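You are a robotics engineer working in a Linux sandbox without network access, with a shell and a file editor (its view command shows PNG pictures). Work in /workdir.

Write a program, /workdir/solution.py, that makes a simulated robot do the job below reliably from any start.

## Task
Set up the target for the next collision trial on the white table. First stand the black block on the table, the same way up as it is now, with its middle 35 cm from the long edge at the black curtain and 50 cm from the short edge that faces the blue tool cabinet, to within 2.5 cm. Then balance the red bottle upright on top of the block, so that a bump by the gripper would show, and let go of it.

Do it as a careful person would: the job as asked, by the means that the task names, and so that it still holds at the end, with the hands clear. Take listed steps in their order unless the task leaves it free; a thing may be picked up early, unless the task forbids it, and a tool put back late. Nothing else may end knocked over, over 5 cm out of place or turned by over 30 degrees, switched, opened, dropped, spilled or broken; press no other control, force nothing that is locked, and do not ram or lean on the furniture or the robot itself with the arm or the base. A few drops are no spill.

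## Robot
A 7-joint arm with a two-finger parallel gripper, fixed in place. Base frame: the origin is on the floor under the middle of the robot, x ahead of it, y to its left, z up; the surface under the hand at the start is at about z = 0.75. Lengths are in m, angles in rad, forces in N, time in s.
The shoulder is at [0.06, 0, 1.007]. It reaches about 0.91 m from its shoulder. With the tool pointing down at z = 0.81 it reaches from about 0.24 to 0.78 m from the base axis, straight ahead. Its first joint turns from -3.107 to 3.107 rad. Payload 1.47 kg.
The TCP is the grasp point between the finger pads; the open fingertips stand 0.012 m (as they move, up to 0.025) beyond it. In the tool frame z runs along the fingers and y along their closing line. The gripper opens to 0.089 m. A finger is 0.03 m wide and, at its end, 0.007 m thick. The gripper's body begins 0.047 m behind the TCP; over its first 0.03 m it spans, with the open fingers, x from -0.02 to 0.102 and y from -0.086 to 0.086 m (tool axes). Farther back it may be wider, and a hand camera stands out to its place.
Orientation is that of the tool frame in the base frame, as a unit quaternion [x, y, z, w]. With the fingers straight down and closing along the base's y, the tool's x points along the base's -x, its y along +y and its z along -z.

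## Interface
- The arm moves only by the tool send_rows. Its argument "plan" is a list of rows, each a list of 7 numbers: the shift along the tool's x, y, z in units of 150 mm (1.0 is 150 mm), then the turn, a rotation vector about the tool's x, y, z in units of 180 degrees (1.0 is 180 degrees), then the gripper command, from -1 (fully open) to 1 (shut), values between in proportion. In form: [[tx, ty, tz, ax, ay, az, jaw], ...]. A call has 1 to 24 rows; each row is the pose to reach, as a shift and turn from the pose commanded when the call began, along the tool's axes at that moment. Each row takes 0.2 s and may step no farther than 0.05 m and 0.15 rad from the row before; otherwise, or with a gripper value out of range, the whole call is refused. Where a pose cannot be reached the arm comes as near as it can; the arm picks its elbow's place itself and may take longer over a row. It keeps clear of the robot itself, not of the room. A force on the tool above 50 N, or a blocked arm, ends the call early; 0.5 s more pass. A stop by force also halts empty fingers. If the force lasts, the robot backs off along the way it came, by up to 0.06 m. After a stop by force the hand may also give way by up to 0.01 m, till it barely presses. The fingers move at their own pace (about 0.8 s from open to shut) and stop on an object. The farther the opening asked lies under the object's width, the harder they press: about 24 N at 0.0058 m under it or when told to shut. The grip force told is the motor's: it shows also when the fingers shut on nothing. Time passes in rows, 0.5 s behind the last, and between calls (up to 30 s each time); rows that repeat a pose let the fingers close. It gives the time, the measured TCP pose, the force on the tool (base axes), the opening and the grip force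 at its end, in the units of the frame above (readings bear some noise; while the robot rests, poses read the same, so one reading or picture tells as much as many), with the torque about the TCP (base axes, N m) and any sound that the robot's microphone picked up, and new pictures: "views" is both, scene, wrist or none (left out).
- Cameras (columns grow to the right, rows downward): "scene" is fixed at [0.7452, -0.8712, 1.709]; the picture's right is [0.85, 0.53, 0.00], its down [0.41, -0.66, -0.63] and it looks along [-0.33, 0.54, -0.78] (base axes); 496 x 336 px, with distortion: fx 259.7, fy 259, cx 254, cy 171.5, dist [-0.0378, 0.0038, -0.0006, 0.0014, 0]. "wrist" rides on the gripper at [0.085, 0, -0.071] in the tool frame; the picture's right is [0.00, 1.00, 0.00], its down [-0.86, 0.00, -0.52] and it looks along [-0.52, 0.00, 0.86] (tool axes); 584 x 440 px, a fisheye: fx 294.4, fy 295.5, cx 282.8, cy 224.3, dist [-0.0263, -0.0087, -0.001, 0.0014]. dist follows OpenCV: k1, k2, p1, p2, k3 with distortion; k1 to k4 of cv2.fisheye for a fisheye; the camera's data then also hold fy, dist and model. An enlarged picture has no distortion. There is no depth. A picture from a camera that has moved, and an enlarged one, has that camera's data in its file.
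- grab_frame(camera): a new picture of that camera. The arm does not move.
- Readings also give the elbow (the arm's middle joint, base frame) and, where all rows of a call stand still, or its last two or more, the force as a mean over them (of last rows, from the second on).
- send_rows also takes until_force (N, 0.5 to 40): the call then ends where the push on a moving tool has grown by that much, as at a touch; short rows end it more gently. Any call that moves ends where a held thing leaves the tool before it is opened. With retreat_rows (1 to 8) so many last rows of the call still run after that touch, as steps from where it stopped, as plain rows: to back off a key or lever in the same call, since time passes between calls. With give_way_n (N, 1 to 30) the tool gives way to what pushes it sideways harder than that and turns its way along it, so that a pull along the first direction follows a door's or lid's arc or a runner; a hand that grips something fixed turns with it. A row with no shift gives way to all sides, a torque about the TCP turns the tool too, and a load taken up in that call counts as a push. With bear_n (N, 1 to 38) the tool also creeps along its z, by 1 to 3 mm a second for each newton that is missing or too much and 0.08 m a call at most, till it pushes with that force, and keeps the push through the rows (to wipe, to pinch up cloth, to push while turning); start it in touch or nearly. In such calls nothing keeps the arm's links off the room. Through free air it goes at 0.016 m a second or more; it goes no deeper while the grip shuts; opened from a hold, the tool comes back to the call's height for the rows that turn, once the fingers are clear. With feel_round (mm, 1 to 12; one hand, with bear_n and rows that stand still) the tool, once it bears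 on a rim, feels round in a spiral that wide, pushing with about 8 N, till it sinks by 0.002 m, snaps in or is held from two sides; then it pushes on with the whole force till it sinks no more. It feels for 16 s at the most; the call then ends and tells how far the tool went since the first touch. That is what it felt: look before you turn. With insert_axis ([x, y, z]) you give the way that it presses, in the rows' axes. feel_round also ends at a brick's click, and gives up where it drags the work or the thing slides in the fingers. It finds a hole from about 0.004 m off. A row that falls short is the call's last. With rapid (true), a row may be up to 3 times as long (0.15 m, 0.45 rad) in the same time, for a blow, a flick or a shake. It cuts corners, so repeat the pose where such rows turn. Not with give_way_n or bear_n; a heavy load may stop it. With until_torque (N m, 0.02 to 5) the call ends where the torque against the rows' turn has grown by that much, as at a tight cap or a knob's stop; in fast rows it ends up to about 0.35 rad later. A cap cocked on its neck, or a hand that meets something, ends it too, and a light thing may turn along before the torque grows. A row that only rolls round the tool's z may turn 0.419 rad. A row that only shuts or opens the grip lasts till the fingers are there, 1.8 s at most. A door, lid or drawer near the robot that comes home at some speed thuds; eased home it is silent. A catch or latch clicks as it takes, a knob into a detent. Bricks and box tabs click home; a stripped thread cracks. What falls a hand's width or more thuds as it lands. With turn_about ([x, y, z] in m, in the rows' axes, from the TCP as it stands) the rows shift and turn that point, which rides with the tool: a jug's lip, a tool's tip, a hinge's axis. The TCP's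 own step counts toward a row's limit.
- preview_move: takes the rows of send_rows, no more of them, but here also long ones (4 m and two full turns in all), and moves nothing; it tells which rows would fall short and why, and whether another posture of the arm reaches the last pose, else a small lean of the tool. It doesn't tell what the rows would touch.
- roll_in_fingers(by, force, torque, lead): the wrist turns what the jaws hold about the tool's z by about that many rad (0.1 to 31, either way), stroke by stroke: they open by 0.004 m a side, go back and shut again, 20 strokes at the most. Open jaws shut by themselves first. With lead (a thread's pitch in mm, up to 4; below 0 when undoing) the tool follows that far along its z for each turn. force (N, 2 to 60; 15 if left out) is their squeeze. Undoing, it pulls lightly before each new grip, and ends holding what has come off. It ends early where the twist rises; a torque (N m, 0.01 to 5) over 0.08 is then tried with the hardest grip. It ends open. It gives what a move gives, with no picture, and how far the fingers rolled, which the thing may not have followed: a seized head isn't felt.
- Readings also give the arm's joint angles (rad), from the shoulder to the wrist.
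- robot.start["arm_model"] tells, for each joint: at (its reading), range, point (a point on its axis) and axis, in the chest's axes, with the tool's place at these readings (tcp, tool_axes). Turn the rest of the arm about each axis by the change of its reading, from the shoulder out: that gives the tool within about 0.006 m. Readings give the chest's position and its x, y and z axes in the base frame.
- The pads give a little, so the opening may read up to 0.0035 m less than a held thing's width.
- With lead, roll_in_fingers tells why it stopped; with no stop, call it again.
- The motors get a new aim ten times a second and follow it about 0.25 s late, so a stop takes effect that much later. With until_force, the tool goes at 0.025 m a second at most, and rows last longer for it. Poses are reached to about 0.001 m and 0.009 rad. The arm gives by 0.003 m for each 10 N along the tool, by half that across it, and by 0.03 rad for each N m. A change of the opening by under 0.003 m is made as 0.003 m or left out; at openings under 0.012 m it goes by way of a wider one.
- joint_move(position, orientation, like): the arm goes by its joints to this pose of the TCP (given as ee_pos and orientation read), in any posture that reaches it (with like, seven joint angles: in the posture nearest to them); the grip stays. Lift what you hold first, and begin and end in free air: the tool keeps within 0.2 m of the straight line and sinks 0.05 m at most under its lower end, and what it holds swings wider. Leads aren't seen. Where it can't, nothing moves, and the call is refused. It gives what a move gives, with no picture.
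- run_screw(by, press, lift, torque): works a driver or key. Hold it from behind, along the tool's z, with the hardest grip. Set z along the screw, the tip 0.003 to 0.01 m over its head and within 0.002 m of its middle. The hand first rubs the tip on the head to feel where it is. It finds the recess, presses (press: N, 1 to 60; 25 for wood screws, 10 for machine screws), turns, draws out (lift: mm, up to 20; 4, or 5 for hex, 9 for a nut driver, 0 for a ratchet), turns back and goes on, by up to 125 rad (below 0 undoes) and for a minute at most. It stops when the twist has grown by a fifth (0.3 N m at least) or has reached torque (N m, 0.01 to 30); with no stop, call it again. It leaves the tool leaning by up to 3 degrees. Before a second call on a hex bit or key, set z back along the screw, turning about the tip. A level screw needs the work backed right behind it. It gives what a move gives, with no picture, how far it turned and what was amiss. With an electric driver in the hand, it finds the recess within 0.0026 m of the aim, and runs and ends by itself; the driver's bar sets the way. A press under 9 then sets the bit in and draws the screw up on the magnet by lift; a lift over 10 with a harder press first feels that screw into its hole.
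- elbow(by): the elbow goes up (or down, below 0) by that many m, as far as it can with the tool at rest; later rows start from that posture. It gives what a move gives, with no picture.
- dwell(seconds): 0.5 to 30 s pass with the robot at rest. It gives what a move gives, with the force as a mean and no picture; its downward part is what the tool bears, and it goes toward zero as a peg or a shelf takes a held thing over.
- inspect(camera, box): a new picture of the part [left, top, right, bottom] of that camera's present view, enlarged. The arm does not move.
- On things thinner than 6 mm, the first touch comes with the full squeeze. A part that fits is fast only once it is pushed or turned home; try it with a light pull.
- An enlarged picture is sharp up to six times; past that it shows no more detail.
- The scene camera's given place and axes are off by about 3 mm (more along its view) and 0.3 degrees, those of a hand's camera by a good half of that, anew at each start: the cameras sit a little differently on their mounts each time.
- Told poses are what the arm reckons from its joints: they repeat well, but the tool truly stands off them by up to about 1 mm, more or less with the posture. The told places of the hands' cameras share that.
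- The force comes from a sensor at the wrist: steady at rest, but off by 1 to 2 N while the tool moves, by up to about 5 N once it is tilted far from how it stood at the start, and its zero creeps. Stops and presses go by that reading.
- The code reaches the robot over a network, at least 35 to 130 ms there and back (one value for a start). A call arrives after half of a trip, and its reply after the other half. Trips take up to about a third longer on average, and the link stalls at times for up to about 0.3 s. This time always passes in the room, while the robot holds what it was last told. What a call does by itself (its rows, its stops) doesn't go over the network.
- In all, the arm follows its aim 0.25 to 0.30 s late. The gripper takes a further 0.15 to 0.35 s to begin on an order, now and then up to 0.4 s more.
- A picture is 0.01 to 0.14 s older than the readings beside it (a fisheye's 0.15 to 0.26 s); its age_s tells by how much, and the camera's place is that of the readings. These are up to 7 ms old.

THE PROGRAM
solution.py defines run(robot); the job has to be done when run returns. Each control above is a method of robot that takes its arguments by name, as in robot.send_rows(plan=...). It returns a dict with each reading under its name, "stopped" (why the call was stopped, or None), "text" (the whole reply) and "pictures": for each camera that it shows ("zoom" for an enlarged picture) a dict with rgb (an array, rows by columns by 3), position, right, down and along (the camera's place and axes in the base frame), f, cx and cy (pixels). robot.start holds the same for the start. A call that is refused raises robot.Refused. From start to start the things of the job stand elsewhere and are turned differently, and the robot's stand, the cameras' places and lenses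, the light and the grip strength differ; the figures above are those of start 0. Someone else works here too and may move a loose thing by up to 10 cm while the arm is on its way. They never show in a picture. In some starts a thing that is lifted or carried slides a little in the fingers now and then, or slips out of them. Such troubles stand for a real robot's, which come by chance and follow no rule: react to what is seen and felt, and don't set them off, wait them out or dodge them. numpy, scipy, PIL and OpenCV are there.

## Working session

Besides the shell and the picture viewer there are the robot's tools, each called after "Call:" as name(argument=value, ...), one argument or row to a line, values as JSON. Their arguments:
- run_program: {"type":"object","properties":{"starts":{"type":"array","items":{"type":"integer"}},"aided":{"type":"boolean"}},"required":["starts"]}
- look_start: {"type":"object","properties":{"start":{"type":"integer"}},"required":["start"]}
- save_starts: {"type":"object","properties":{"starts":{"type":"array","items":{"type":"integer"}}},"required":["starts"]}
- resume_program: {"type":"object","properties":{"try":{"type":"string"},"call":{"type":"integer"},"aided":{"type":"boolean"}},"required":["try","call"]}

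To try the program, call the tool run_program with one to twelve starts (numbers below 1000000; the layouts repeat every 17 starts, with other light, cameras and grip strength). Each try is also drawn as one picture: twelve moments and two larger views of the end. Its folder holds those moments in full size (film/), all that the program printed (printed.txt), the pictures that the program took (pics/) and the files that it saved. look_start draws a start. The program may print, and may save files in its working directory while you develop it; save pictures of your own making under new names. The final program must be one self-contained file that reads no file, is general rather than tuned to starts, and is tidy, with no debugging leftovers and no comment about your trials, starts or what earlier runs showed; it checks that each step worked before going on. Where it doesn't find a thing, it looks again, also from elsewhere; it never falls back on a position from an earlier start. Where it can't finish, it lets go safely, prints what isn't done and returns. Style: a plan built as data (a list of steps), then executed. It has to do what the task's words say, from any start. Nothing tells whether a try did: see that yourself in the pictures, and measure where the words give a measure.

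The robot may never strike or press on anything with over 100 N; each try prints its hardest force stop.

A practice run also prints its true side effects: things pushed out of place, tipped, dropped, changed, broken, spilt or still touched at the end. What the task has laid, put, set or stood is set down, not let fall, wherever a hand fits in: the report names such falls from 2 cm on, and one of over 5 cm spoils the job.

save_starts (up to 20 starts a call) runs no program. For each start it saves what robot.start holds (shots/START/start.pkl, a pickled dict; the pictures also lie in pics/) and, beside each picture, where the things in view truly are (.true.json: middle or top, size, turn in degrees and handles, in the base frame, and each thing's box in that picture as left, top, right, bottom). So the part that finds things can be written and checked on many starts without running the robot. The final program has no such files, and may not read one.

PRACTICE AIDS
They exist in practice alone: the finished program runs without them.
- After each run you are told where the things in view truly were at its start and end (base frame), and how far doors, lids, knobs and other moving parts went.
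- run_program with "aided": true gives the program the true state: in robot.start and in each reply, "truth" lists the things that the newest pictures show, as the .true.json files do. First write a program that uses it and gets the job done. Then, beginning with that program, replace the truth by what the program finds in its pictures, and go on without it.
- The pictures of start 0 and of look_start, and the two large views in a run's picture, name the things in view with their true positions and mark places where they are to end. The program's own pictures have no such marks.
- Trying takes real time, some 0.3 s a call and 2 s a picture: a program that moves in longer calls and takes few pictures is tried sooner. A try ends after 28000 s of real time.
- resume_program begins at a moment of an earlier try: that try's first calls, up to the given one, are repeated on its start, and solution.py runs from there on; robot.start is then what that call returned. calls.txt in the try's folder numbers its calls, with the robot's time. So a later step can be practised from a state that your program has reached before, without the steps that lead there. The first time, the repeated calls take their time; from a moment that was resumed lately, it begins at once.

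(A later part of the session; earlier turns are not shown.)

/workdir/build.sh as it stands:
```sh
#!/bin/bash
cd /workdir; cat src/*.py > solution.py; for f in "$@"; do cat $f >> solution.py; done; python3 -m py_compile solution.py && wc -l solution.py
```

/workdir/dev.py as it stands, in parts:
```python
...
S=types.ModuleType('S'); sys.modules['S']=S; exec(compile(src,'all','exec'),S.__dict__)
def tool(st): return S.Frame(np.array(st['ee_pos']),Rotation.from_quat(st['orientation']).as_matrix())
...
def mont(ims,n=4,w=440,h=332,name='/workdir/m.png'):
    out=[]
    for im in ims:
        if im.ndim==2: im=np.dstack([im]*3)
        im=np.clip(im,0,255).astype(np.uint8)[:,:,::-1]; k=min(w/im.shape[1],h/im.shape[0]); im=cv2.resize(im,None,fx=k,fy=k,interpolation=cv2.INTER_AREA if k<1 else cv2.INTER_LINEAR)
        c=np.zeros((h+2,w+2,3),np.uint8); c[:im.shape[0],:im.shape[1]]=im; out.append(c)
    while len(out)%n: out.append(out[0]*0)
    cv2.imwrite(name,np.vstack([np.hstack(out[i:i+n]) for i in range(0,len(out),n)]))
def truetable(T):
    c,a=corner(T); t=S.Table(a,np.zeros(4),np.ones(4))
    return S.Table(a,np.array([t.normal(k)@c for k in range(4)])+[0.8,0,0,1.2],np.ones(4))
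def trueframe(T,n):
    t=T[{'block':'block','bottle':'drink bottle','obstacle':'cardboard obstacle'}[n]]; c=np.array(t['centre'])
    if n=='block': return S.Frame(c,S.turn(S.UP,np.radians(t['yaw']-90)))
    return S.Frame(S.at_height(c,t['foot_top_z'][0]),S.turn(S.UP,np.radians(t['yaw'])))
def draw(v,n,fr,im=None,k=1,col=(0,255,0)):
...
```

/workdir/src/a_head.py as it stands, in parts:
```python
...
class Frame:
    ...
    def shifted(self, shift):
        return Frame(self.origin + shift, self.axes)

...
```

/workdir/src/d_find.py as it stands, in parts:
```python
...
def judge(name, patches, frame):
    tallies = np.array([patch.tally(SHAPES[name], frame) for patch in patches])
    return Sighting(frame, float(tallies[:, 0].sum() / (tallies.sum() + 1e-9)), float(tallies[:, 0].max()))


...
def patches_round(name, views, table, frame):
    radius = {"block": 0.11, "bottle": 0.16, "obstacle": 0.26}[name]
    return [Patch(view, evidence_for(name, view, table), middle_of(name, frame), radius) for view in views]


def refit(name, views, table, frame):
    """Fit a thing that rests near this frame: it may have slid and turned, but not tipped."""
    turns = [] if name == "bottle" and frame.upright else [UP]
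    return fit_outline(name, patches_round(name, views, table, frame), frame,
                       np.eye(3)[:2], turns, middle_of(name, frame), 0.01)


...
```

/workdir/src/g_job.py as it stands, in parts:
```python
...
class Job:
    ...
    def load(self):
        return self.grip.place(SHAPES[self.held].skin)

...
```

Call:
run_program(
  starts=[0,2,6,11,12],
  aided=true,
)

```text
start 0: the program ran to its end; ended at 305 s after 199 calls; force stops 0; side effects: none; picture: runs/012_start0/film.png
truly, at the start (base frame, m): block middle [0.362, -0.383, 0.788], turned 92.0 degrees; white table top [0.485, -0.05, 0.75], turned 90.0 degrees; drink bottle middle [0.347, 0.341, 0.867], turned -174.0 degrees; cardboard obstacle middle [0.331, -0.012, 0.85], turned 92.0 degrees
truly, at the end (base frame, m): block middle [0.55, 0.053, 0.788], turned 92.0 degrees; white table top [0.485, -0.05, 0.75], turned 90.0 degrees; drink bottle middle [0.55, 0.054, 0.943], turned 72.0 degrees; drink bottle cap middle [0.55, 0.053, 1.053], turned 72.0 degrees; cardboard flap middle [0.329, 0.111, 0.814], turned to -0.0 degrees (shut 0.0, open 150.0); cardboard obstacle middle [0.331, -0.012, 0.85], turned 92.0 degrees
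truly, parts that move: cardboard flap turns from 0 (shut) to 150 (open) degrees: -0 at the start, -0 to -0 on the way, -0 at the end; depth camera turns from 5 (shut) to -20 (open) degrees: 5 at the start, 5 to 5 on the way, 5 at the end
[219.9] Could not pick up the block: the block has slid 32 mm in the fingers.
[305.3] Done: the block stands 3 mm from its mark, the bottle 1 mm from the block's middle.

start 2: the program ran to its end; ended at 300 s after 203 calls; force stops 0; side effects: none; picture: runs/012_start2/film.png
truly, at the start (base frame, m): block middle [0.082, -0.41, 0.788], turned 47.0 degrees; white table top [0.414, -0.414, 0.75], turned 45.0 degrees; drink bottle middle [0.518, 0.011, 0.867], turned 96.0 degrees; cardboard obstacle middle [0.305, -0.206, 0.85], turned 46.0 degrees; cardboard flap middle [0.39, -0.118, 0.814], turned to -0.0 degrees (shut 0.0, open 150.0); drink bottle cap middle [0.518, 0.011, 0.978], turned 96.0 degrees
truly, at the end (base frame, m): block middle [0.535, -0.385, 0.788], turned 47.0 degrees; white table top [0.414, -0.414, 0.75], turned 45.0 degrees; drink bottle middle [0.535, -0.385, 0.943], turned 154.0 degrees; drink bottle cap middle [0.535, -0.385, 1.053], turned 154.0 degrees; cardboard obstacle middle [0.305, -0.206, 0.85], turned 46.0 degrees; cardboard flap middle [0.39, -0.118, 0.814], turned to -0.0 degrees (shut 0.0, open 150.0)
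truly, parts that move: cardboard flap turns from 0 (shut) to 150 (open) degrees: -0 at the start, -0 to -0 on the way, -0 at the end; depth camera turns from 5 (shut) to -20 (open) degrees: 5 at the start, 5 to 5 on the way, 5 at the end
[224.4] Could not stand the block on its mark: the block has slid 43 mm in the fingers.
[299.6] Done: the block stands 3 mm from its mark, the bottle 1 mm from the block's middle.

start 6: the program ran to its end; ended at 307 s after 199 calls; force stops 0; side effects: none; picture: runs/012_start6/film.png
truly, at the start (base frame, m): block middle [0.424, -0.466, 0.788], turned 92.0 degrees; white table top [0.535, 0.0, 0.75], turned 90.0 degrees; drink bottle middle [0.315, 0.556, 0.867], turned -41.0 degrees; cardboard obstacle middle [0.381, 0.105, 0.85], turned 92.0 degrees
truly, at the end (base frame, m): block middle [0.604, 0.101, 0.788], turned 92.0 degrees; white table top [0.535, 0.0, 0.75], turned 90.0 degrees; drink bottle middle [0.607, 0.102, 0.943], turned -91.0 degrees; drink bottle cap middle [0.607, 0.102, 1.053], turned -91.0 degrees; cardboard obstacle middle [0.381, 0.105, 0.85], turned 92.0 degrees; cardboard flap middle [0.379, 0.228, 0.814], turned to -0.0 degrees (shut 0.0, open 150.0)
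truly, parts that move: cardboard flap turns from 0 (shut) to 150 (open) degrees: -0 at the start, -0 to -0 on the way, -0 at the end; depth camera turns from 5 (shut) to -20 (open) degrees: 5 at the start, 5 to 5 on the way, 5 at the end
[306.5] Done: the block stands 3 mm from its mark, the bottle 4 mm from the block's middle.

start 11: the program ran to its end; ended at 203 s after 150 calls; force stops 0; side effects: none; picture: runs/012_start11/film.png
truly, at the start (base frame, m): block middle [0.411, -0.479, 0.788], turned 92.0 degrees; white table top [0.535, 0.0, 0.75], turned 90.0 degrees; drink bottle middle [0.395, 0.241, 0.867], turned 121.0 degrees; cardboard obstacle middle [0.381, -0.102, 0.85], turned 91.0 degrees; cardboard flap middle [0.379, 0.021, 0.814], turned to -0.0 degrees (shut 0.0, open 150.0); drink bottle cap middle [0.395, 0.241, 0.978], turned 121.0 degrees
truly, at the end (base frame, m): block middle [0.603, 0.103, 0.788], turned 92.0 degrees; white table top [0.535, 0.0, 0.75], turned 90.0 degrees; drink bottle middle [0.604, 0.104, 0.943], turned 130.0 degrees; drink bottle cap middle [0.604, 0.104, 1.053], turned 130.0 degrees; cardboard flap middle [0.379, 0.021, 0.814], turned to -0.0 degrees (shut 0.0, open 150.0)
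truly, parts that move: cardboard flap turns from 0 (shut) to 150 (open) degrees: -0 at the start, -0 to -0 on the way, -0 at the end; depth camera turns from 5 (shut) to -20 (open) degrees: 5 at the start, 5 to 5 on the way, 5 at the end; left table drawer slides from 0 (shut) to 330 (open) mm: 0 at the start, 0 to 0 on the way, 0 at the end
[128.5] Could not stand the block on its mark: the block has slid 44 mm in the fingers.
[203.1] Done: the block stands 3 mm from its mark, the bottle 2 mm from the block's middle.

start 12: the program ran to its end; ended at 269 s after 181 calls; force stops 0; side effects: none; picture: runs/012_start12/film.png
truly, at the start (base frame, m): block middle [0.251, -0.449, 0.788], turned 92.0 degrees; white table top [0.485, -0.05, 0.75], turned 90.0 degrees; drink bottle middle [0.317, 0.277, 0.867], turned 176.0 degrees; cardboard obstacle middle [0.331, -0.17, 0.85], turned 92.0 degrees; cardboard flap middle [0.329, -0.047, 0.814], turned to -0.0 degrees (shut 0.0, open 150.0)
truly, at the end (base frame, m): block middle [0.553, 0.051, 0.788], turned 93.0 degrees; white table top [0.485, -0.05, 0.75], turned 90.0 degrees; drink bottle middle [0.554, 0.053, 0.943], turned -94.0 degrees; drink bottle cap middle [0.554, 0.053, 1.053], turned -94.0 degrees; cardboard flap middle [0.329, -0.047, 0.814], turned to -0.0 degrees (shut 0.0, open 150.0)
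truly, parts that move: cardboard flap turns from 0 (shut) to 150 (open) degrees: -0 at the start, -0 to -0 on the way, -0 at the end; depth camera turns from 5 (shut) to -20 (open) degrees: 5 at the start, 5 to 5 on the way, 5 at the end
[268.6] Done: the block stands 2 mm from its mark, the bottle 2 mm from the block's middle.
```

```bash
cd /workdir; grep -l leant runs/*/log.txt; cat > jumps.py <<'E'
import pickle,glob,sys,numpy as np
for d in sorted(sum([glob.glob(f'runs/{a}_*') for a in sys.argv[1:]],[])):
    last={}; held=set()
    for p in sorted(glob.glob(d+'/p*.pkl')):
        o=pickle.load(open(p,'rb')); st=o['state']
        h=None
        if st['finger_force']>1: h='block' if st['width']>0.045 else 'drink bottle'
        if h: held.add(h)
        for n in('block','drink bottle','cardboard obstacle'):
            if n in o['all']:
                c=np.array(o['all'][n]['centre'])
                if n in last and n not in held and np.linalg.norm(c-last[n])>0.015: print(d,p[-8:],st['time'],n,last[n],c,st['ee_pos'])
                last[n]=c
        if not h: held=set()
E
python3 jumps.py 007 008 009; ./build.sh devtail.py
```

```text
runs/011_start2/log.txt
1460 solution.py
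```

Call:
run_program(
  starts=[102,103,104,105,106,107,108,109,110,111,113,114],
  aided=true,
)

```text
start 102: the program ran to its end; ended at 141 s after 104 calls; force stops 0; side effects: none; picture: runs/013_start102/film.png
truly, at the start (base frame, m): block middle [0.362, -0.383, 0.788], turned 92.0 degrees; white table top [0.485, -0.05, 0.75], turned 90.0 degrees; drink bottle middle [0.347, 0.341, 0.867], turned -174.0 degrees; drink bottle cap middle [0.347, 0.341, 0.978], turned -174.0 degrees; cardboard flap middle [0.329, 0.111, 0.814], turned to -0.0 degrees (shut 0.0, open 150.0); cardboard obstacle middle [0.331, -0.012, 0.85], turned 92.0 degrees
truly, at the end (base frame, m): block middle [0.553, 0.053, 0.788], turned 92.0 degrees; white table top [0.485, -0.05, 0.75], turned 90.0 degrees; drink bottle middle [0.555, 0.055, 0.943], turned -175.0 degrees; drink bottle cap middle [0.555, 0.055, 1.053], turned -175.0 degrees; cardboard flap middle [0.329, 0.111, 0.814], turned to -0.0 degrees (shut 0.0, open 150.0); cardboard obstacle middle [0.331, -0.012, 0.85], turned 92.0 degrees
truly, parts that move: cardboard flap turns from 0 (shut) to 150 (open) degrees: -0 at the start, -0 to -0 on the way, -0 at the end; right table drawer slides from 0 (shut) to 330 (open) mm: 0 at the start, 0 to 0 on the way, 0 at the end; depth camera turns from 5 (shut) to -20 (open) degrees: 5 at the start, 5 to 5 on the way, 5 at the end
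[33.5] Could not stand the block on its mark: the block has slid 41 mm in the fingers.
[61.6] Could not stand the block on its mark: the block has slid 42 mm in the fingers.
[140.7] Done: the block stands 3 mm from its mark, the bottle 2 mm from the block's middle.

start 103: the program ran to its end; ended at 101 s after 74 calls; force stops 0; side effects: none; picture: runs/013_start103/film.png
truly, at the start (base frame, m): block middle [0.33, -0.482, 0.788], turned 92.0 degrees; white table top [0.535, 0.0, 0.75], turned 90.0 degrees; drink bottle middle [0.313, 0.334, 0.867], turned -59.0 degrees; cardboard obstacle middle [0.38, 0.034, 0.85], turned 92.0 degrees
truly, at the end (base frame, m): block middle [0.603, 0.105, 0.788], turned 93.0 degrees; white table top [0.535, 0.0, 0.75], turned 90.0 degrees; drink bottle middle [0.604, 0.107, 0.943], turned -59.0 degrees; drink bottle cap middle [0.604, 0.107, 1.053], turned -59.0 degrees; cardboard flap middle [0.376, 0.157, 0.814], turned to -0.0 degrees (shut 0.0, open 150.0); cardboard obstacle middle [0.38, 0.034, 0.85], turned 92.0 degrees
truly, parts that move: cardboard flap turns from 0 (shut) to 150 (open) degrees: -0 at the start, -0 to -0 on the way, -0 at the end; depth camera turns from 5 (shut) to -20 (open) degrees: 5 at the start, 5 to 5 on the way, 5 at the end
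[100.8] Done: the block stands 3 mm from its mark, the bottle 1 mm from the block's middle.

start 104: the program ran to its end; ended at 116 s after 87 calls; force stops 0; side effects: none; picture: runs/013_start104/film.png
truly, at the start (base frame, m): block middle [0.082, -0.41, 0.788], turned 47.0 degrees; white table top [0.414, -0.414, 0.75], turned 45.0 degrees; drink bottle middle [0.518, 0.011, 0.867], turned 96.0 degrees; cardboard obstacle middle [0.305, -0.206, 0.85], turned 46.0 degrees
truly, at the end (base frame, m): block middle [0.538, -0.387, 0.788], turned 47.0 degrees; white table top [0.414, -0.414, 0.75], turned 45.0 degrees; drink bottle middle [0.54, -0.388, 0.943], turned 96.0 degrees; drink bottle cap middle [0.54, -0.388, 1.053], turned 96.0 degrees; cardboard obstacle middle [0.305, -0.206, 0.85], turned 46.0 degrees; cardboard flap middle [0.39, -0.117, 0.814], turned to -0.0 degrees (shut 0.0, open 150.0)
truly, parts that move: cardboard flap turns from 0 (shut) to 150 (open) degrees: -0 at the start, -0 to -0 on the way, -0 at the end; depth camera turns from 5 (shut) to -20 (open) degrees: 5 at the start, 5 to 5 on the way, 5 at the end
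[36.8] Could not stand the block on its mark: the block has slid 39 mm in the fingers.
[115.5] Done: the block stands 2 mm from its mark, the bottle 2 mm from the block's middle.

start 105: the program ran to its end; ended at 153 s after 105 calls; force stops 0; side effects: none; picture: runs/013_start105/film.png
truly, at the start (base frame, m): block middle [0.419, -0.419, 0.788], turned 92.0 degrees; white table top [0.485, -0.05, 0.75], turned 90.0 degrees; drink bottle middle [0.423, 0.446, 0.867], turned -170.0 degrees; cardboard obstacle middle [0.331, -0.159, 0.85], turned 91.0 degrees; cardboard flap middle [0.329, -0.036, 0.814], turned to -0.0 degrees (shut 0.0, open 150.0)
truly, at the end (base frame, m): block middle [0.551, 0.05, 0.788], turned 90.0 degrees; white table top [0.485, -0.05, 0.75], turned 90.0 degrees; drink bottle middle [0.553, 0.053, 0.943], turned -171.0 degrees; drink bottle cap middle [0.553, 0.053, 1.053], turned -171.0 degrees; cardboard flap middle [0.329, -0.036, 0.814], turned to -0.0 degrees (shut 0.0, open 150.0)
truly, parts that move: cardboard flap turns from 0 (shut) to 150 (open) degrees: -0 at the start, -0 to -0 on the way, -0 at the end; depth camera turns from 5 (shut) to -20 (open) degrees: 5 at the start, 5 to 5 on the way, 5 at the end
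[36.7] Could not stand the block on its mark: the block has slid 40 mm in the fingers.
[67.1] Could not stand the block on its mark: the block has slid 39 mm in the fingers.
[152.3] Done: the block stands 3 mm from its mark, the bottle 4 mm from the block's middle.

start 106: the program ran to its end; ended at 98 s after 70 calls; force stops 0; side effects: none; picture: runs/013_start106/film.png
truly, at the start (base frame, m): block middle [0.016, -0.549, 0.788], turned 47.0 degrees; white table top [0.343, -0.414, 0.75], turned 45.0 degrees; drink bottle middle [0.606, -0.078, 0.867], turned 34.0 degrees; cardboard obstacle middle [0.197, -0.342, 0.85], turned 46.0 degrees; cardboard flap middle [0.282, -0.253, 0.814], turned to -0.0 degrees (shut 0.0, open 150.0)
truly, at the end (base frame, m): block middle [0.463, -0.389, 0.788], turned 47.0 degrees; white table top [0.343, -0.414, 0.75], turned 45.0 degrees; drink bottle middle [0.466, -0.389, 0.943], turned 34.0 degrees; drink bottle cap middle [0.466, -0.389, 1.053], turned 34.0 degrees; cardboard flap middle [0.282, -0.253, 0.814], turned to -0.0 degrees (shut 0.0, open 150.0); cardboard obstacle middle [0.197, -0.342, 0.85], turned 46.0 degrees
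truly, parts that move: cardboard flap turns from 0 (shut) to 150 (open) degrees: -0 at the start, -0 to -0 on the way, -0 at the end; depth camera turns from 5 (shut) to -20 (open) degrees: 5 at the start, 5 to 5 on the way, 5 at the end
[98.2] Done: the block stands 3 mm from its mark, the bottle 4 mm from the block's middle.

start 107: the program ran to its end; ended at 120 s after 89 calls; force stops 0; side effects: none; picture: runs/013_start107/film.png
truly, at the start (base frame, m): block middle [0.124, -0.359, 0.788], turned 47.0 degrees; white table top [0.307, -0.449, 0.75], turned 45.0 degrees; drink bottle middle [0.52, -0.05, 0.867], turned 148.0 degrees; cardboard obstacle middle [0.321, -0.218, 0.85], turned 46.0 degrees; drink bottle cap middle [0.52, -0.05, 0.978], turned 148.0 degrees; cardboard flap middle [0.406, -0.13, 0.814], turned to -0.0 degrees (shut 0.0, open 150.0)
truly, at the end (base frame, m): block middle [0.428, -0.424, 0.788], turned 48.0 degrees; white table top [0.307, -0.449, 0.75], turned 45.0 degrees; drink bottle middle [0.431, -0.423, 0.943], turned 148.0 degrees; drink bottle cap middle [0.431, -0.423, 1.053], turned 148.0 degrees; cardboard obstacle middle [0.321, -0.218, 0.85], turned 46.0 degrees
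truly, parts that move: cardboard flap turns from 0 (shut) to 150 (open) degrees: -0 at the start, -0 to -0 on the way, -0 at the end; depth camera turns from 5 (shut) to -20 (open) degrees: 5 at the start, 5 to 5 on the way, 5 at the end
[39.1] Could not stand the block on its mark: the move ended early (stopped in row 7: the held thing left the tool; the commanded pose is now the measured one).
[120.1] Done: the block stands 3 mm from its mark, the bottle 3 mm from the block's middle.

start 108: the program ran to its end; ended at 100 s after 72 calls; force stops 0; side effects: none; picture: runs/013_start108/film.png
truly, at the start (base frame, m): block middle [0.424, -0.466, 0.788], turned 92.0 degrees; white table top [0.535, 0.0, 0.75], turned 90.0 degrees; drink bottle middle [0.315, 0.556, 0.867], turned -41.0 degrees; cardboard obstacle middle [0.381, 0.105, 0.85], turned 92.0 degrees; cardboard flap middle [0.379, 0.228, 0.814], turned to -0.0 degrees (shut 0.0, open 150.0)
truly, at the end (base frame, m): block middle [0.603, 0.101, 0.788], turned 92.0 degrees; white table top [0.535, 0.0, 0.75], turned 90.0 degrees; drink bottle middle [0.604, 0.102, 0.943], turned -41.0 degrees; drink bottle cap middle [0.604, 0.102, 1.053], turned -41.0 degrees; cardboard obstacle middle [0.381, 0.105, 0.85], turned 92.0 degrees; cardboard flap middle [0.379, 0.228, 0.814], turned to -0.0 degrees (shut 0.0, open 150.0)
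truly, parts that move: cardboard flap turns from 0 (shut) to 150 (open) degrees: -0 at the start, -0 to -0 on the way, -0 at the end; depth camera turns from 5 (shut) to -20 (open) degrees: 5 at the start, 5 to 5 on the way, 5 at the end
[99.5] Done: the block stands 2 mm from its mark, the bottle 1 mm from the block's middle.

start 109: the program ran to its end; ended at 93 s after 67 calls; force stops 0; side effects: none; picture: runs/013_start109/film.png
truly, at the start (base frame, m): block middle [0.506, -0.368, 0.788], turned 92.0 degrees; white table top [0.485, 0.0, 0.75], turned 90.0 degrees; drink bottle middle [0.536, 0.382, 0.867], turned -93.0 degrees; cardboard flap middle [0.363, 0.198, 0.814], turned to -0.0 degrees (shut 0.0, open 150.0); cardboard obstacle middle [0.364, 0.075, 0.85], turned 91.0 degrees; drink bottle cap middle [0.536, 0.382, 0.978], turned -93.0 degrees
truly, at the end (base frame, m): block middle [0.552, 0.103, 0.788], turned 92.0 degrees; white table top [0.485, 0.0, 0.75], turned 90.0 degrees; drink bottle middle [0.555, 0.107, 0.943], turned -93.0 degrees; drink bottle cap middle [0.555, 0.107, 1.053], turned -93.0 degrees; cardboard obstacle middle [0.364, 0.075, 0.85], turned 91.0 degrees; cardboard flap middle [0.363, 0.198, 0.814], turned to -0.0 degrees (shut 0.0, open 150.0)
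truly, parts that move: cardboard flap turns from 0 (shut) to 150 (open) degrees: -0 at the start, -0 to -0 on the way, -0 at the end
[92.9] Done: the block stands 3 mm from its mark, the bottle 3 mm from the block's middle.

start 110: the program ran to its end; ended at 121 s after 87 calls; force stops 0; side effects: none; picture: runs/013_start110/film.png
truly, at the start (base frame, m): block middle [-0.018, -0.774, 0.788], turned 47.0 degrees; white table top [0.308, -0.449, 0.75], turned 45.0 degrees; drink bottle middle [0.504, -0.261, 0.867], turned 72.0 degrees
truly, at the end (base frame, m): block middle [0.429, -0.42, 0.788], turned 42.0 degrees; white table top [0.308, -0.449, 0.75], turned 45.0 degrees; drink bottle middle [0.433, -0.42, 0.943], turned 72.0 degrees; drink bottle cap middle [0.433, -0.42, 1.053], turned 72.0 degrees; cardboard flap middle [0.284, -0.251, 0.814], turned to -0.0 degrees (shut 0.0, open 150.0); cardboard obstacle middle [0.199, -0.339, 0.85], turned 46.0 degrees
truly, parts that move: cardboard flap turns from 0 (shut) to 150 (open) degrees: -0 at the start, -0 to -0 on the way, -0 at the end
[37.3] Could not stand the block on its mark: the block has slid 43 mm in the fingers.
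[121.1] Done: the block stands 5 mm from its mark, the bottle 3 mm from the block's middle.

start 111: the program ran to its end; ended at 93 s after 70 calls; force stops 0; side effects: none; picture: runs/013_start111/film.png
truly, at the start (base frame, m): block middle [0.063, -0.38, 0.788], turned 47.0 degrees; white table top [0.378, -0.378, 0.75], turned 45.0 degrees; drink bottle middle [0.659, -0.043, 0.867], turned 114.0 degrees; drink bottle cap middle [0.659, -0.043, 0.978], turned 114.0 degrees; cardboard obstacle middle [0.39, -0.149, 0.85], turned 46.0 degrees; cardboard flap middle [0.475, -0.06, 0.814], turned to -0.0 degrees (shut 0.0, open 150.0)
truly, at the end (base frame, m): block middle [0.5, -0.352, 0.788], turned 47.0 degrees; white table top [0.378, -0.378, 0.75], turned 45.0 degrees; drink bottle middle [0.502, -0.352, 0.943], turned 114.0 degrees; drink bottle cap middle [0.502, -0.352, 1.053], turned 114.0 degrees; cardboard obstacle middle [0.39, -0.149, 0.85], turned 46.0 degrees
truly, parts that move: cardboard flap turns from 0 (shut) to 150 (open) degrees: -0 at the start, -0 to -0 on the way, -0 at the end; depth camera turns from 5 (shut) to -20 (open) degrees: 5 at the start, 5 to 5 on the way, 5 at the end
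[93.0] Done: the block stands 5 mm from its mark, the bottle 3 mm from the block's middle.

start 113: the program ran to its end; ended at 126 s after 89 calls; force stops 0; side effects: none; picture: runs/013_start113/film.png
truly, at the start (base frame, m): block middle [0.411, -0.479, 0.788], turned 92.0 degrees; white table top [0.535, 0.0, 0.75], turned 90.0 degrees; drink bottle middle [0.395, 0.241, 0.867], turned 121.0 degrees; drink bottle cap middle [0.395, 0.241, 0.978], turned 121.0 degrees; cardboard flap middle [0.379, 0.021, 0.814], turned to -0.0 degrees (shut 0.0, open 150.0); cardboard obstacle middle [0.381, -0.102, 0.85], turned 92.0 degrees
truly, at the end (base frame, m): block middle [0.602, 0.102, 0.788], turned 92.0 degrees; white table top [0.535, 0.0, 0.75], turned 90.0 degrees; drink bottle middle [0.602, 0.103, 0.943], turned 121.0 degrees; drink bottle cap middle [0.602, 0.103, 1.053], turned 121.0 degrees; cardboard flap middle [0.379, 0.021, 0.814], turned to -0.0 degrees (shut 0.0, open 150.0)
truly, parts that move: cardboard flap turns from 0 (shut) to 150 (open) degrees: -0 at the start, -0 to -0 on the way, -0 at the end; depth camera turns from 5 (shut) to -20 (open) degrees: 5 at the start, 5 to 5 on the way, 5 at the end
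[42.8] Could not stand the block on its mark: the block has slid 39 mm in the fingers.
[125.5] Done: the block stands 3 mm from its mark, the bottle 1 mm from the block's middle.

start 114: the program ran to its end; ended at 103 s after 74 calls; force stops 0; side effects: none; picture: runs/013_start114/film.png
truly, at the start (base frame, m): block middle [0.251, -0.449, 0.788], turned 92.0 degrees; white table top [0.485, -0.05, 0.75], turned 90.0 degrees; drink bottle middle [0.317, 0.277, 0.867], turned 176.0 degrees; cardboard obstacle middle [0.331, -0.17, 0.85], turned 92.0 degrees; cardboard flap middle [0.329, -0.047, 0.814], turned to -0.0 degrees (shut 0.0, open 150.0)
truly, at the end (base frame, m): block middle [0.555, 0.052, 0.788], turned 93.0 degrees; white table top [0.485, -0.05, 0.75], turned 90.0 degrees; drink bottle middle [0.557, 0.054, 0.943], turned 176.0 degrees; drink bottle cap middle [0.557, 0.054, 1.053], turned 176.0 degrees; cardboard flap middle [0.329, -0.047, 0.814], turned to -0.0 degrees (shut 0.0, open 150.0)
truly, parts that move: cardboard flap turns from 0 (shut) to 150 (open) degrees: -0 at the start, -0 to -0 on the way, -0 at the end; right table drawer slides from 0 (shut) to 330 (open) mm: 0 at the start, 0 to 0 on the way, 0 at the end; depth camera turns from 5 (shut) to -20 (open) degrees: 5 at the start, 5 to 5 on the way, 5 at the end
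[103.1] Done: the block stands 5 mm from its mark, the bottle 5 mm from the block's middle.
```

```bash
cd /workdir; python3 jumps.py 013; echo tilts; cat runs/0{07,08,09,10,11,12,13}_*/log.txt | grep 'refit_held block' | sed 's/.*tilt//' | sort -n | uniq -c | tr '\n' ';'; echo; cat > t_over.py <<'E'
from dev import *
ims=[]
for d in sorted(glob.glob('runs/013_*')):
    ps=sorted(glob.glob(d+'/p*.pkl'))
    for p,tag in ((ps[-3],'beside'),(ps[-2],'over'),(ps[-1],'end')):
        v=load(p); tb=truetable(v.truth); f=trueframe(v.truth,'block')
        s=S.refit('block',[v],tb,f); o=[]
        for sh in (0.02,0.04):
            for ax in (0,1):
                for sg in(1,-1):
                    g=f.shifted(f.axes[:,ax]*sh*sg); r=S.judge('block',S.patches_round('block',[v],tb,g),g); o.append(f'{r.match:.2f}')
        j=S.judge('block',S.patches_round('block',[v],tb,f),f)
        if tag!='beside': print(d[-3:],tag,((s.frame.origin-f.origin)@v.tool.axes*1000).round(0)[:2],f'm{s.match:.2f} s{s.seen:.2f} j{j.match:.2f}',*o)
        if len(ims)<6: ims.append(draw(v,'block',s.frame))
mont(ims,3)
E
python3 t_over.py
```

```text
tilts
    296 0;      9 1;      7 2;      5 4;      1 5;      3 10;      2 16;      1 17;
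102 over [ 1. -2.] m0.63 s0.25 j0.61 0.46 0.29 0.31 0.26 0.37 0.00 0.10 0.08
102 end [ 0. -2.] m0.52 s0.19 j0.51 0.38 0.12 0.25 0.22 0.29 0.00 0.07 0.06
103 over [ 2. -0.] m0.63 s0.26 j0.59 0.48 0.25 0.28 0.29 0.37 0.00 0.08 0.10
103 end [3. 0.] m0.53 s0.19 j0.49 0.39 0.06 0.22 0.24 0.30 0.00 0.06 0.07
104 over [ 5. -5.] m0.64 s0.27 j0.50 0.45 0.20 0.33 0.22 0.36 0.00 0.12 0.06
104 end [ 5. -6.] m0.17 s0.04 j0.03 0.11 0.00 0.00 0.02 0.07 0.00 0.00 0.00
105 over [-1.  1.] m0.65 s0.27 j0.63 0.48 0.34 0.28 0.30 0.38 0.00 0.08 0.10
105 end [-2.  1.] m0.53 s0.19 j0.51 0.37 0.16 0.21 0.24 0.29 0.00 0.06 0.08
106 over [-1. -1.] m0.62 s0.26 j0.62 0.46 0.31 0.29 0.27 0.37 0.00 0.09 0.09
106 end [-1. -1.] m0.51 s0.18 j0.50 0.36 0.10 0.23 0.22 0.27 0.00 0.06 0.07
107 over [2. 0.] m0.63 s0.26 j0.60 0.48 0.27 0.28 0.29 0.38 0.00 0.08 0.10
107 end [2. 0.] m0.52 s0.18 j0.47 0.38 0.03 0.21 0.24 0.28 0.00 0.06 0.08
108 over [-1. -2.] m0.65 s0.28 j0.60 0.46 0.32 0.34 0.26 0.36 0.01 0.11 0.08
108 end [-1. -2.] m0.56 s0.20 j0.52 0.37 0.17 0.27 0.22 0.29 0.00 0.09 0.06
109 over [ 3. -2.] m0.65 s0.27 j0.59 0.49 0.27 0.31 0.27 0.39 0.00 0.10 0.09
109 end [ 3. -3.] m0.54 s0.19 j0.49 0.40 0.08 0.25 0.22 0.31 0.00 0.07 0.07
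110 over [-3. -4.] m0.62 s0.25 j0.53 0.40 0.31 0.33 0.22 0.32 0.01 0.11 0.06
110 end [-3. -4.] m0.48 s0.16 j0.41 0.30 0.12 0.24 0.17 0.23 0.00 0.07 0.04
111 over [-3. -3.] m0.62 s0.25 j0.55 0.42 0.32 0.32 0.23 0.33 0.01 0.11 0.06
111 end [-3. -3.] m0.47 s0.16 j0.42 0.30 0.10 0.24 0.18 0.23 0.00 0.07 0.04
113 over [-3. -0.] m0.62 s0.25 j0.60 0.45 0.35 0.28 0.26 0.35 0.01 0.09 0.09
113 end [-4. -0.] m0.54 s0.20 j0.51 0.37 0.23 0.22 0.23 0.29 0.00 0.06 0.07
114 over [-1. -1.] m0.62 s0.25 j0.60 0.45 0.31 0.29 0.26 0.36 0.00 0.08 0.08
114 end [-2.  0.] m0.50 s0.17 j0.49 0.35 0.15 0.22 0.21 0.27 0.00 0.06 0.06
```

View /workdir/m.png

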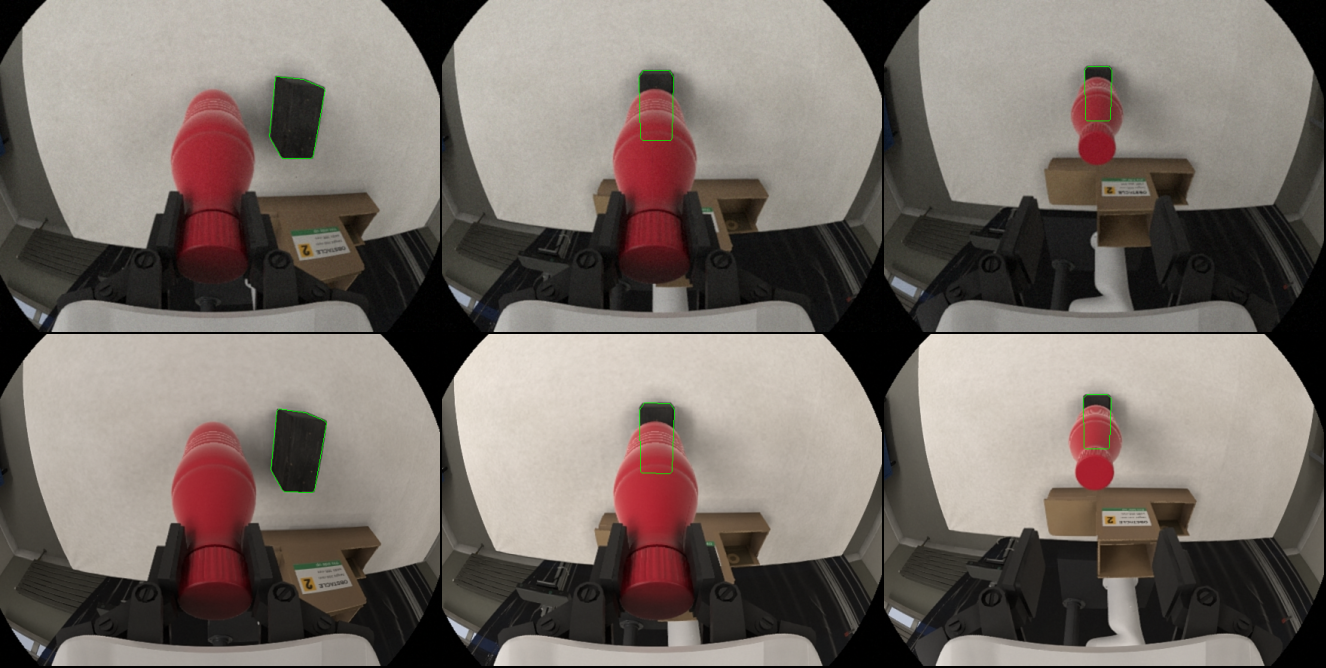

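```bash
cd /workdir && wc -l src/*.py && cat src/a_head.py src/b_see.py
```

```text
  180 src/a_head.py
   97 src/b_see.py
  122 src/c_table.py
  177 src/d_find.py
  149 src/e_plan.py
   92 src/f_arm.py
  595 src/g_job.py
 1412 total
"""Stand the black block at its mark on the white table and balance the red bottle on it.

The table, the block, the bottle and the cardboard obstacle are found by fitting their outlines
to the pictures. The job is a list of steps; each step looks, acts and checks its own result.
"""
import itertools
from dataclasses import dataclass
from functools import cached_property, lru_cache

import cv2
import numpy as np
from scipy.optimize import minimize
from scipy.spatial.transform import Rotation

# The task.
FROM_CURTAIN_EDGE = 0.35
FROM_CABINET_EDGE = 0.50
TOLERANCE = 0.025

# The things. The bottle's outline is given as (height, radius) pairs.
TABLE_Z = 0.75
BLOCK_SIZE = np.array([0.104, 0.051, 0.076])
BOTTLE_OUTLINE = np.array([(0.0, 0.027), (0.005, 0.031), (0.025, 0.0332), (0.076, 0.0314), (0.139, 0.0335),
                           (0.172, 0.025), (0.205, 0.0147), (0.217, 0.0166), (0.238, 0.0168)])
BOTTLE_HEIGHT = BOTTLE_OUTLINE[-1, 0]
BOTTLE_RADIUS = BOTTLE_OUTLINE[:, 1].max()
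CAP_WIDTH = 2 * BOTTLE_OUTLINE[-1, 1]

# The robot.
SHOULDER = np.array([0.06, 0.0, 1.007])
WRIST_BEHIND, WRIST_ASIDE = 0.247, 0.076
MAX_STRETCH = 0.64
FULL_OPENING = 0.089
TRAVEL_Z = 1.15
CARRY_CLEARANCE = 0.035
MAX_SLIDE = 0.018
UP = np.array([0.0, 0.0, 1.0])


class Trouble(Exception):
    """A step did not work out; the message says what was seen or felt."""


class Slipped(Trouble):
    """The load has slid in the fingers or left them and has to be picked up again."""


class BlockAmiss(Trouble):
    """The block does not stand on its mark and has to be placed again."""


# ---------------------------------------------------------------------------- geometry

def unit(vector):
    return vector / np.linalg.norm(vector, axis=-1, keepdims=True)


def wrap(angle, period=2 * np.pi):
    return (angle + period / 2) % period - period / 2


def level(heading):
    """The horizontal unit vector with this heading."""
    return np.array([np.cos(heading), np.sin(heading), 0.0])


def heading_of(vector):
    return float(np.arctan2(vector[1], vector[0]))


def turn(axis, angle):
    return Rotation.from_rotvec(np.asarray(axis, float) * angle).as_matrix()


def at_height(point, z):
    return np.array([point[0], point[1], z])


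def flat_distance(a, b):
    return float(np.linalg.norm((a - b)[:2]))


@dataclass(frozen=True)
class Frame:
    """A rigid placement: an origin and a matrix whose columns are the axes."""
    origin: np.ndarray
    axes: np.ndarray

    def place(self, points):
        return points @ self.axes.T + self.origin

    def local(self, points):
        return (points - self.origin) @ self.axes

    def inverse(self):
        return Frame(-self.origin @ self.axes, self.axes.T)

    def __matmul__(self, other):
        return Frame(self.place(other.origin), self.axes @ other.axes)

    def shifted(self, shift):
        return Frame(self.origin + shift, self.axes)

    @property
    def tilt(self):
        return float(np.arccos(np.clip(self.axes[2, 2], -1, 1)))

    @property
    def upright(self):
        return self.tilt < 0.6


def box_corners(low, high):
    return np.array(list(itertools.product(*zip(low, high))), float)


def box_skin(low, high, spacing=0.02):
    """Points spread over the faces of a box."""
    ticks = [np.linspace(a, b, 1 + int(np.ceil((b - a) / spacing))) for a, b in zip(low, high)]
    points = np.array(list(itertools.product(*ticks)))
    return points[(np.isclose(points, low) | np.isclose(points, high)).any(axis=1)]


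def box_distance(points, low, high):
    beyond = np.maximum(np.asarray(low) - points, points - np.asarray(high))
    return np.linalg.norm(np.maximum(beyond, 0), axis=-1) + np.minimum(beyond.max(axis=-1), 0)


class Boxes:
    """A shape made of boxes, each given by its lowest and its highest corner."""

    def __init__(self, *boxes, chamfer=0.0):
        self.boxes = boxes
        insets = chamfer * (1 - np.eye(3)) + chamfer / 5
        self.parts = [np.vstack([box_corners(low + inset, high - inset) for inset in insets]) for low, high in boxes]
        self.skin = np.vstack([box_skin(*box) for box in boxes])

    def distance(self, points):
        return np.min([box_distance(points, *box) for box in self.boxes], axis=0)


class Turned:
    """A shape that is round about its z axis."""

    def __init__(self, outline):
        self.outline = outline
        angles = np.linspace(0, 2 * np.pi, 20, endpoint=False)
        rings = [np.c_[r * np.cos(angles), r * np.sin(angles), np.full(20, z)] for z, r in outline]
        self.parts = [np.vstack(pair) for pair in zip(rings, rings[1:])]
        self.skin = np.vstack([(lower + upper)[::2] / 2 for lower, upper in zip(rings, rings[1:])]
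                              + [ring[::2] for ring in rings])

    def distance(self, points):
        heights, radii = self.outline.T
        z = points[..., 2]
        radial = np.hypot(points[..., 0], points[..., 1]) - np.interp(z, heights, radii)
        axial = np.maximum(heights[0] - z, z - heights[-1])
        outside = np.hypot(np.maximum(radial, 0), np.maximum(axial, 0))
        return outside + np.minimum(np.maximum(radial, axial), 0)


SHAPES = {
    "block": Boxes((-BLOCK_SIZE / 2, BLOCK_SIZE / 2), chamfer=0.003),
    "bottle": Turned(BOTTLE_OUTLINE),
    "obstacle": Boxes(((-0.178, -0.05, 0.0), (0.178, 0.05, 0.072)),
                      ((-0.055, -0.05, 0.0), (0.055, 0.05, 0.2))),
}


def hand_boxes(opening):
    """The fingers, their knuckles and the gripper's body in the tool frame."""
    half = opening / 2
    tip = 0.012 + 0.013 * np.sqrt(max(0.0, 1 - opening / FULL_OPENING))
    finger = [((-0.015, half, tip - 0.02), (0.015, half + 0.009, tip)),
              ((-0.015, half, tip - 0.04), (0.015, half + 0.015, tip - 0.02)),
              ((-0.018, half, tip - 0.053), (0.018, half + 0.028, tip - 0.04)),
              ((-0.02, half - 0.01, -0.077), (0.02, half + 0.042, tip - 0.053))]
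    mirrored = [((low[0], -high[1], low[2]), (high[0], -low[1], high[2])) for low, high in finger]
    return finger + mirrored + [((-0.025, -0.05, -0.077), (0.025, 0.05, -0.047))]


# ---------------------------------------------------------------------------- pictures

class View:
    """One picture with its camera; for the wrist camera also the tool's frame and opening."""

    def __init__(self, picture, tool=None, opening=None):
        self.rgb = np.asarray(picture["rgb"], np.float32)
        self.origin = np.asarray(picture["position"], float)
        self.axes = np.array([picture["right"], picture["down"], picture["along"]], float).T
        self.focal = np.array([picture["f"], picture.get("fy", picture["f"])], float)
        self.centre = np.array([picture["cx"], picture["cy"]], float)
        self.fisheye = picture.get("model") == "fisheye"
        self.dist = np.asarray(picture.get("dist", np.zeros(5)), float)
        self.tool, self.opening = tool, opening

    def _distort(self, xy):
        x, y = xy[..., 0], xy[..., 1]
        s = x * x + y * y
        if self.fisheye:
            return xy * (1 + s * np.polyval(self.dist[::-1], s))[..., None]
        k1, k2, p1, p2, k3 = self.dist
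        slant = np.stack([2 * p1 * x * y + p2 * (s + 2 * x * x), p1 * (s + 2 * y * y) + 2 * p2 * x * y], -1)
        return xy * (1 + s * (k1 + s * (k2 + s * k3)))[..., None] + slant

    def project(self, points):
        """Pixels of points in the base frame; points far outside the field come out at -1000."""
        local = (points - self.origin) @ self.axes
        radial = np.maximum(np.hypot(local[..., 0], local[..., 1]), 1e-9)
        angle = np.arctan2(radial, local[..., 2])
        capped = np.minimum(angle, 1.2)
        xy = local[..., :2] * ((capped if self.fisheye else np.tan(capped)) / radial)[..., None]
        return np.where((angle < 1.2)[..., None], self._distort(xy) * self.focal + self.centre, -1000.0)

    def rays(self, pixels):
        target = (np.asarray(pixels, float) - self.centre) / self.focal
        xy = target.copy()
        for _ in range(5):
            xy += target - self._distort(xy)
        radial = np.maximum(np.linalg.norm(xy, axis=-1, keepdims=True), 1e-9)
        angle = radial if self.fisheye else np.arctan(radial)
        return np.concatenate([xy / radial * np.sin(angle), np.cos(angle)], -1) @ self.axes.T

    def on_plane(self, rays, z):
        """Where rays meet the level plane at height z; rays that miss it end far away."""
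        return self.origin + rays * ((self.origin[2] - z) / np.maximum(-rays[..., 2:], 1e-3))

    @cached_property
    def all_rays(self):
        rows, columns = self.rgb.shape[:2]
        return self.rays(np.dstack(np.meshgrid(np.arange(columns), np.arange(rows))))

    @cached_property
    def usable(self):
        """Pixels that lie inside the lens circle and are not covered by the hand."""
        lit = cv2.blur(self.rgb.max(axis=2), (3, 3)) > 8
        if self.tool is None:
            return np.ones_like(lit)
        rim = self.all_rays @ self.axes[:, 2] < np.cos(0.9)
        covered = (rim & ~lit).astype(np.uint8)
        for box in hand_boxes(self.opening):
            corners = self.tool.place(box_corners(*box))
            blend = np.linspace(0, 1, 4)[:, None, None, None]
            pixels = self.project(corners[:, None] * blend + corners * (1 - blend)).reshape(-1, 2)
            pixels = pixels[pixels[:, 0] > -999]
            if len(pixels) > 2:
                cv2.fillConvexPoly(covered, cv2.convexHull(pixels.astype(np.int32)), 1)
        covered[(self.all_rays @ self.tool.axes)[..., 0] < -0.86] = 1
        return cv2.dilate(covered, np.ones((9, 9), np.uint8)) == 0

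    @cached_property
    def colour(self):
        """The picture scaled so that the lit table is (1, 1, 1)."""
        smooth = cv2.GaussianBlur(self.rgb, (0, 0), 0.6)
        darkest = smooth.min(axis=2)
        top = np.percentile(darkest[self.usable], 95)
        return smooth / np.median(smooth[self.usable & (darkest > 0.8 * top)], axis=0)

    @cached_property
    def brightness(self):
        return self.colour.mean(axis=2)

    @cached_property
    def redness(self):
        red, green, blue = np.moveaxis(self.colour, 2, 0)
        return (red - green - 1.5 * np.maximum(green - blue, 0)) / (red + green + 0.1)

    @cached_property
    def brownness(self):
        red, green, blue = np.moveaxis(cv2.GaussianBlur(self.colour, (0, 0), 0.8), 2, 0)
        return np.minimum(red - blue, 2.5 * (green - blue)) / (red + blue + 0.08)

    @cached_property
    def blueness(self):
        red, green, blue = np.moveaxis(cv2.GaussianBlur(self.colour, (0, 0), 0.8), 2, 0)
        return (blue - red) / (red + blue + 0.1)
```

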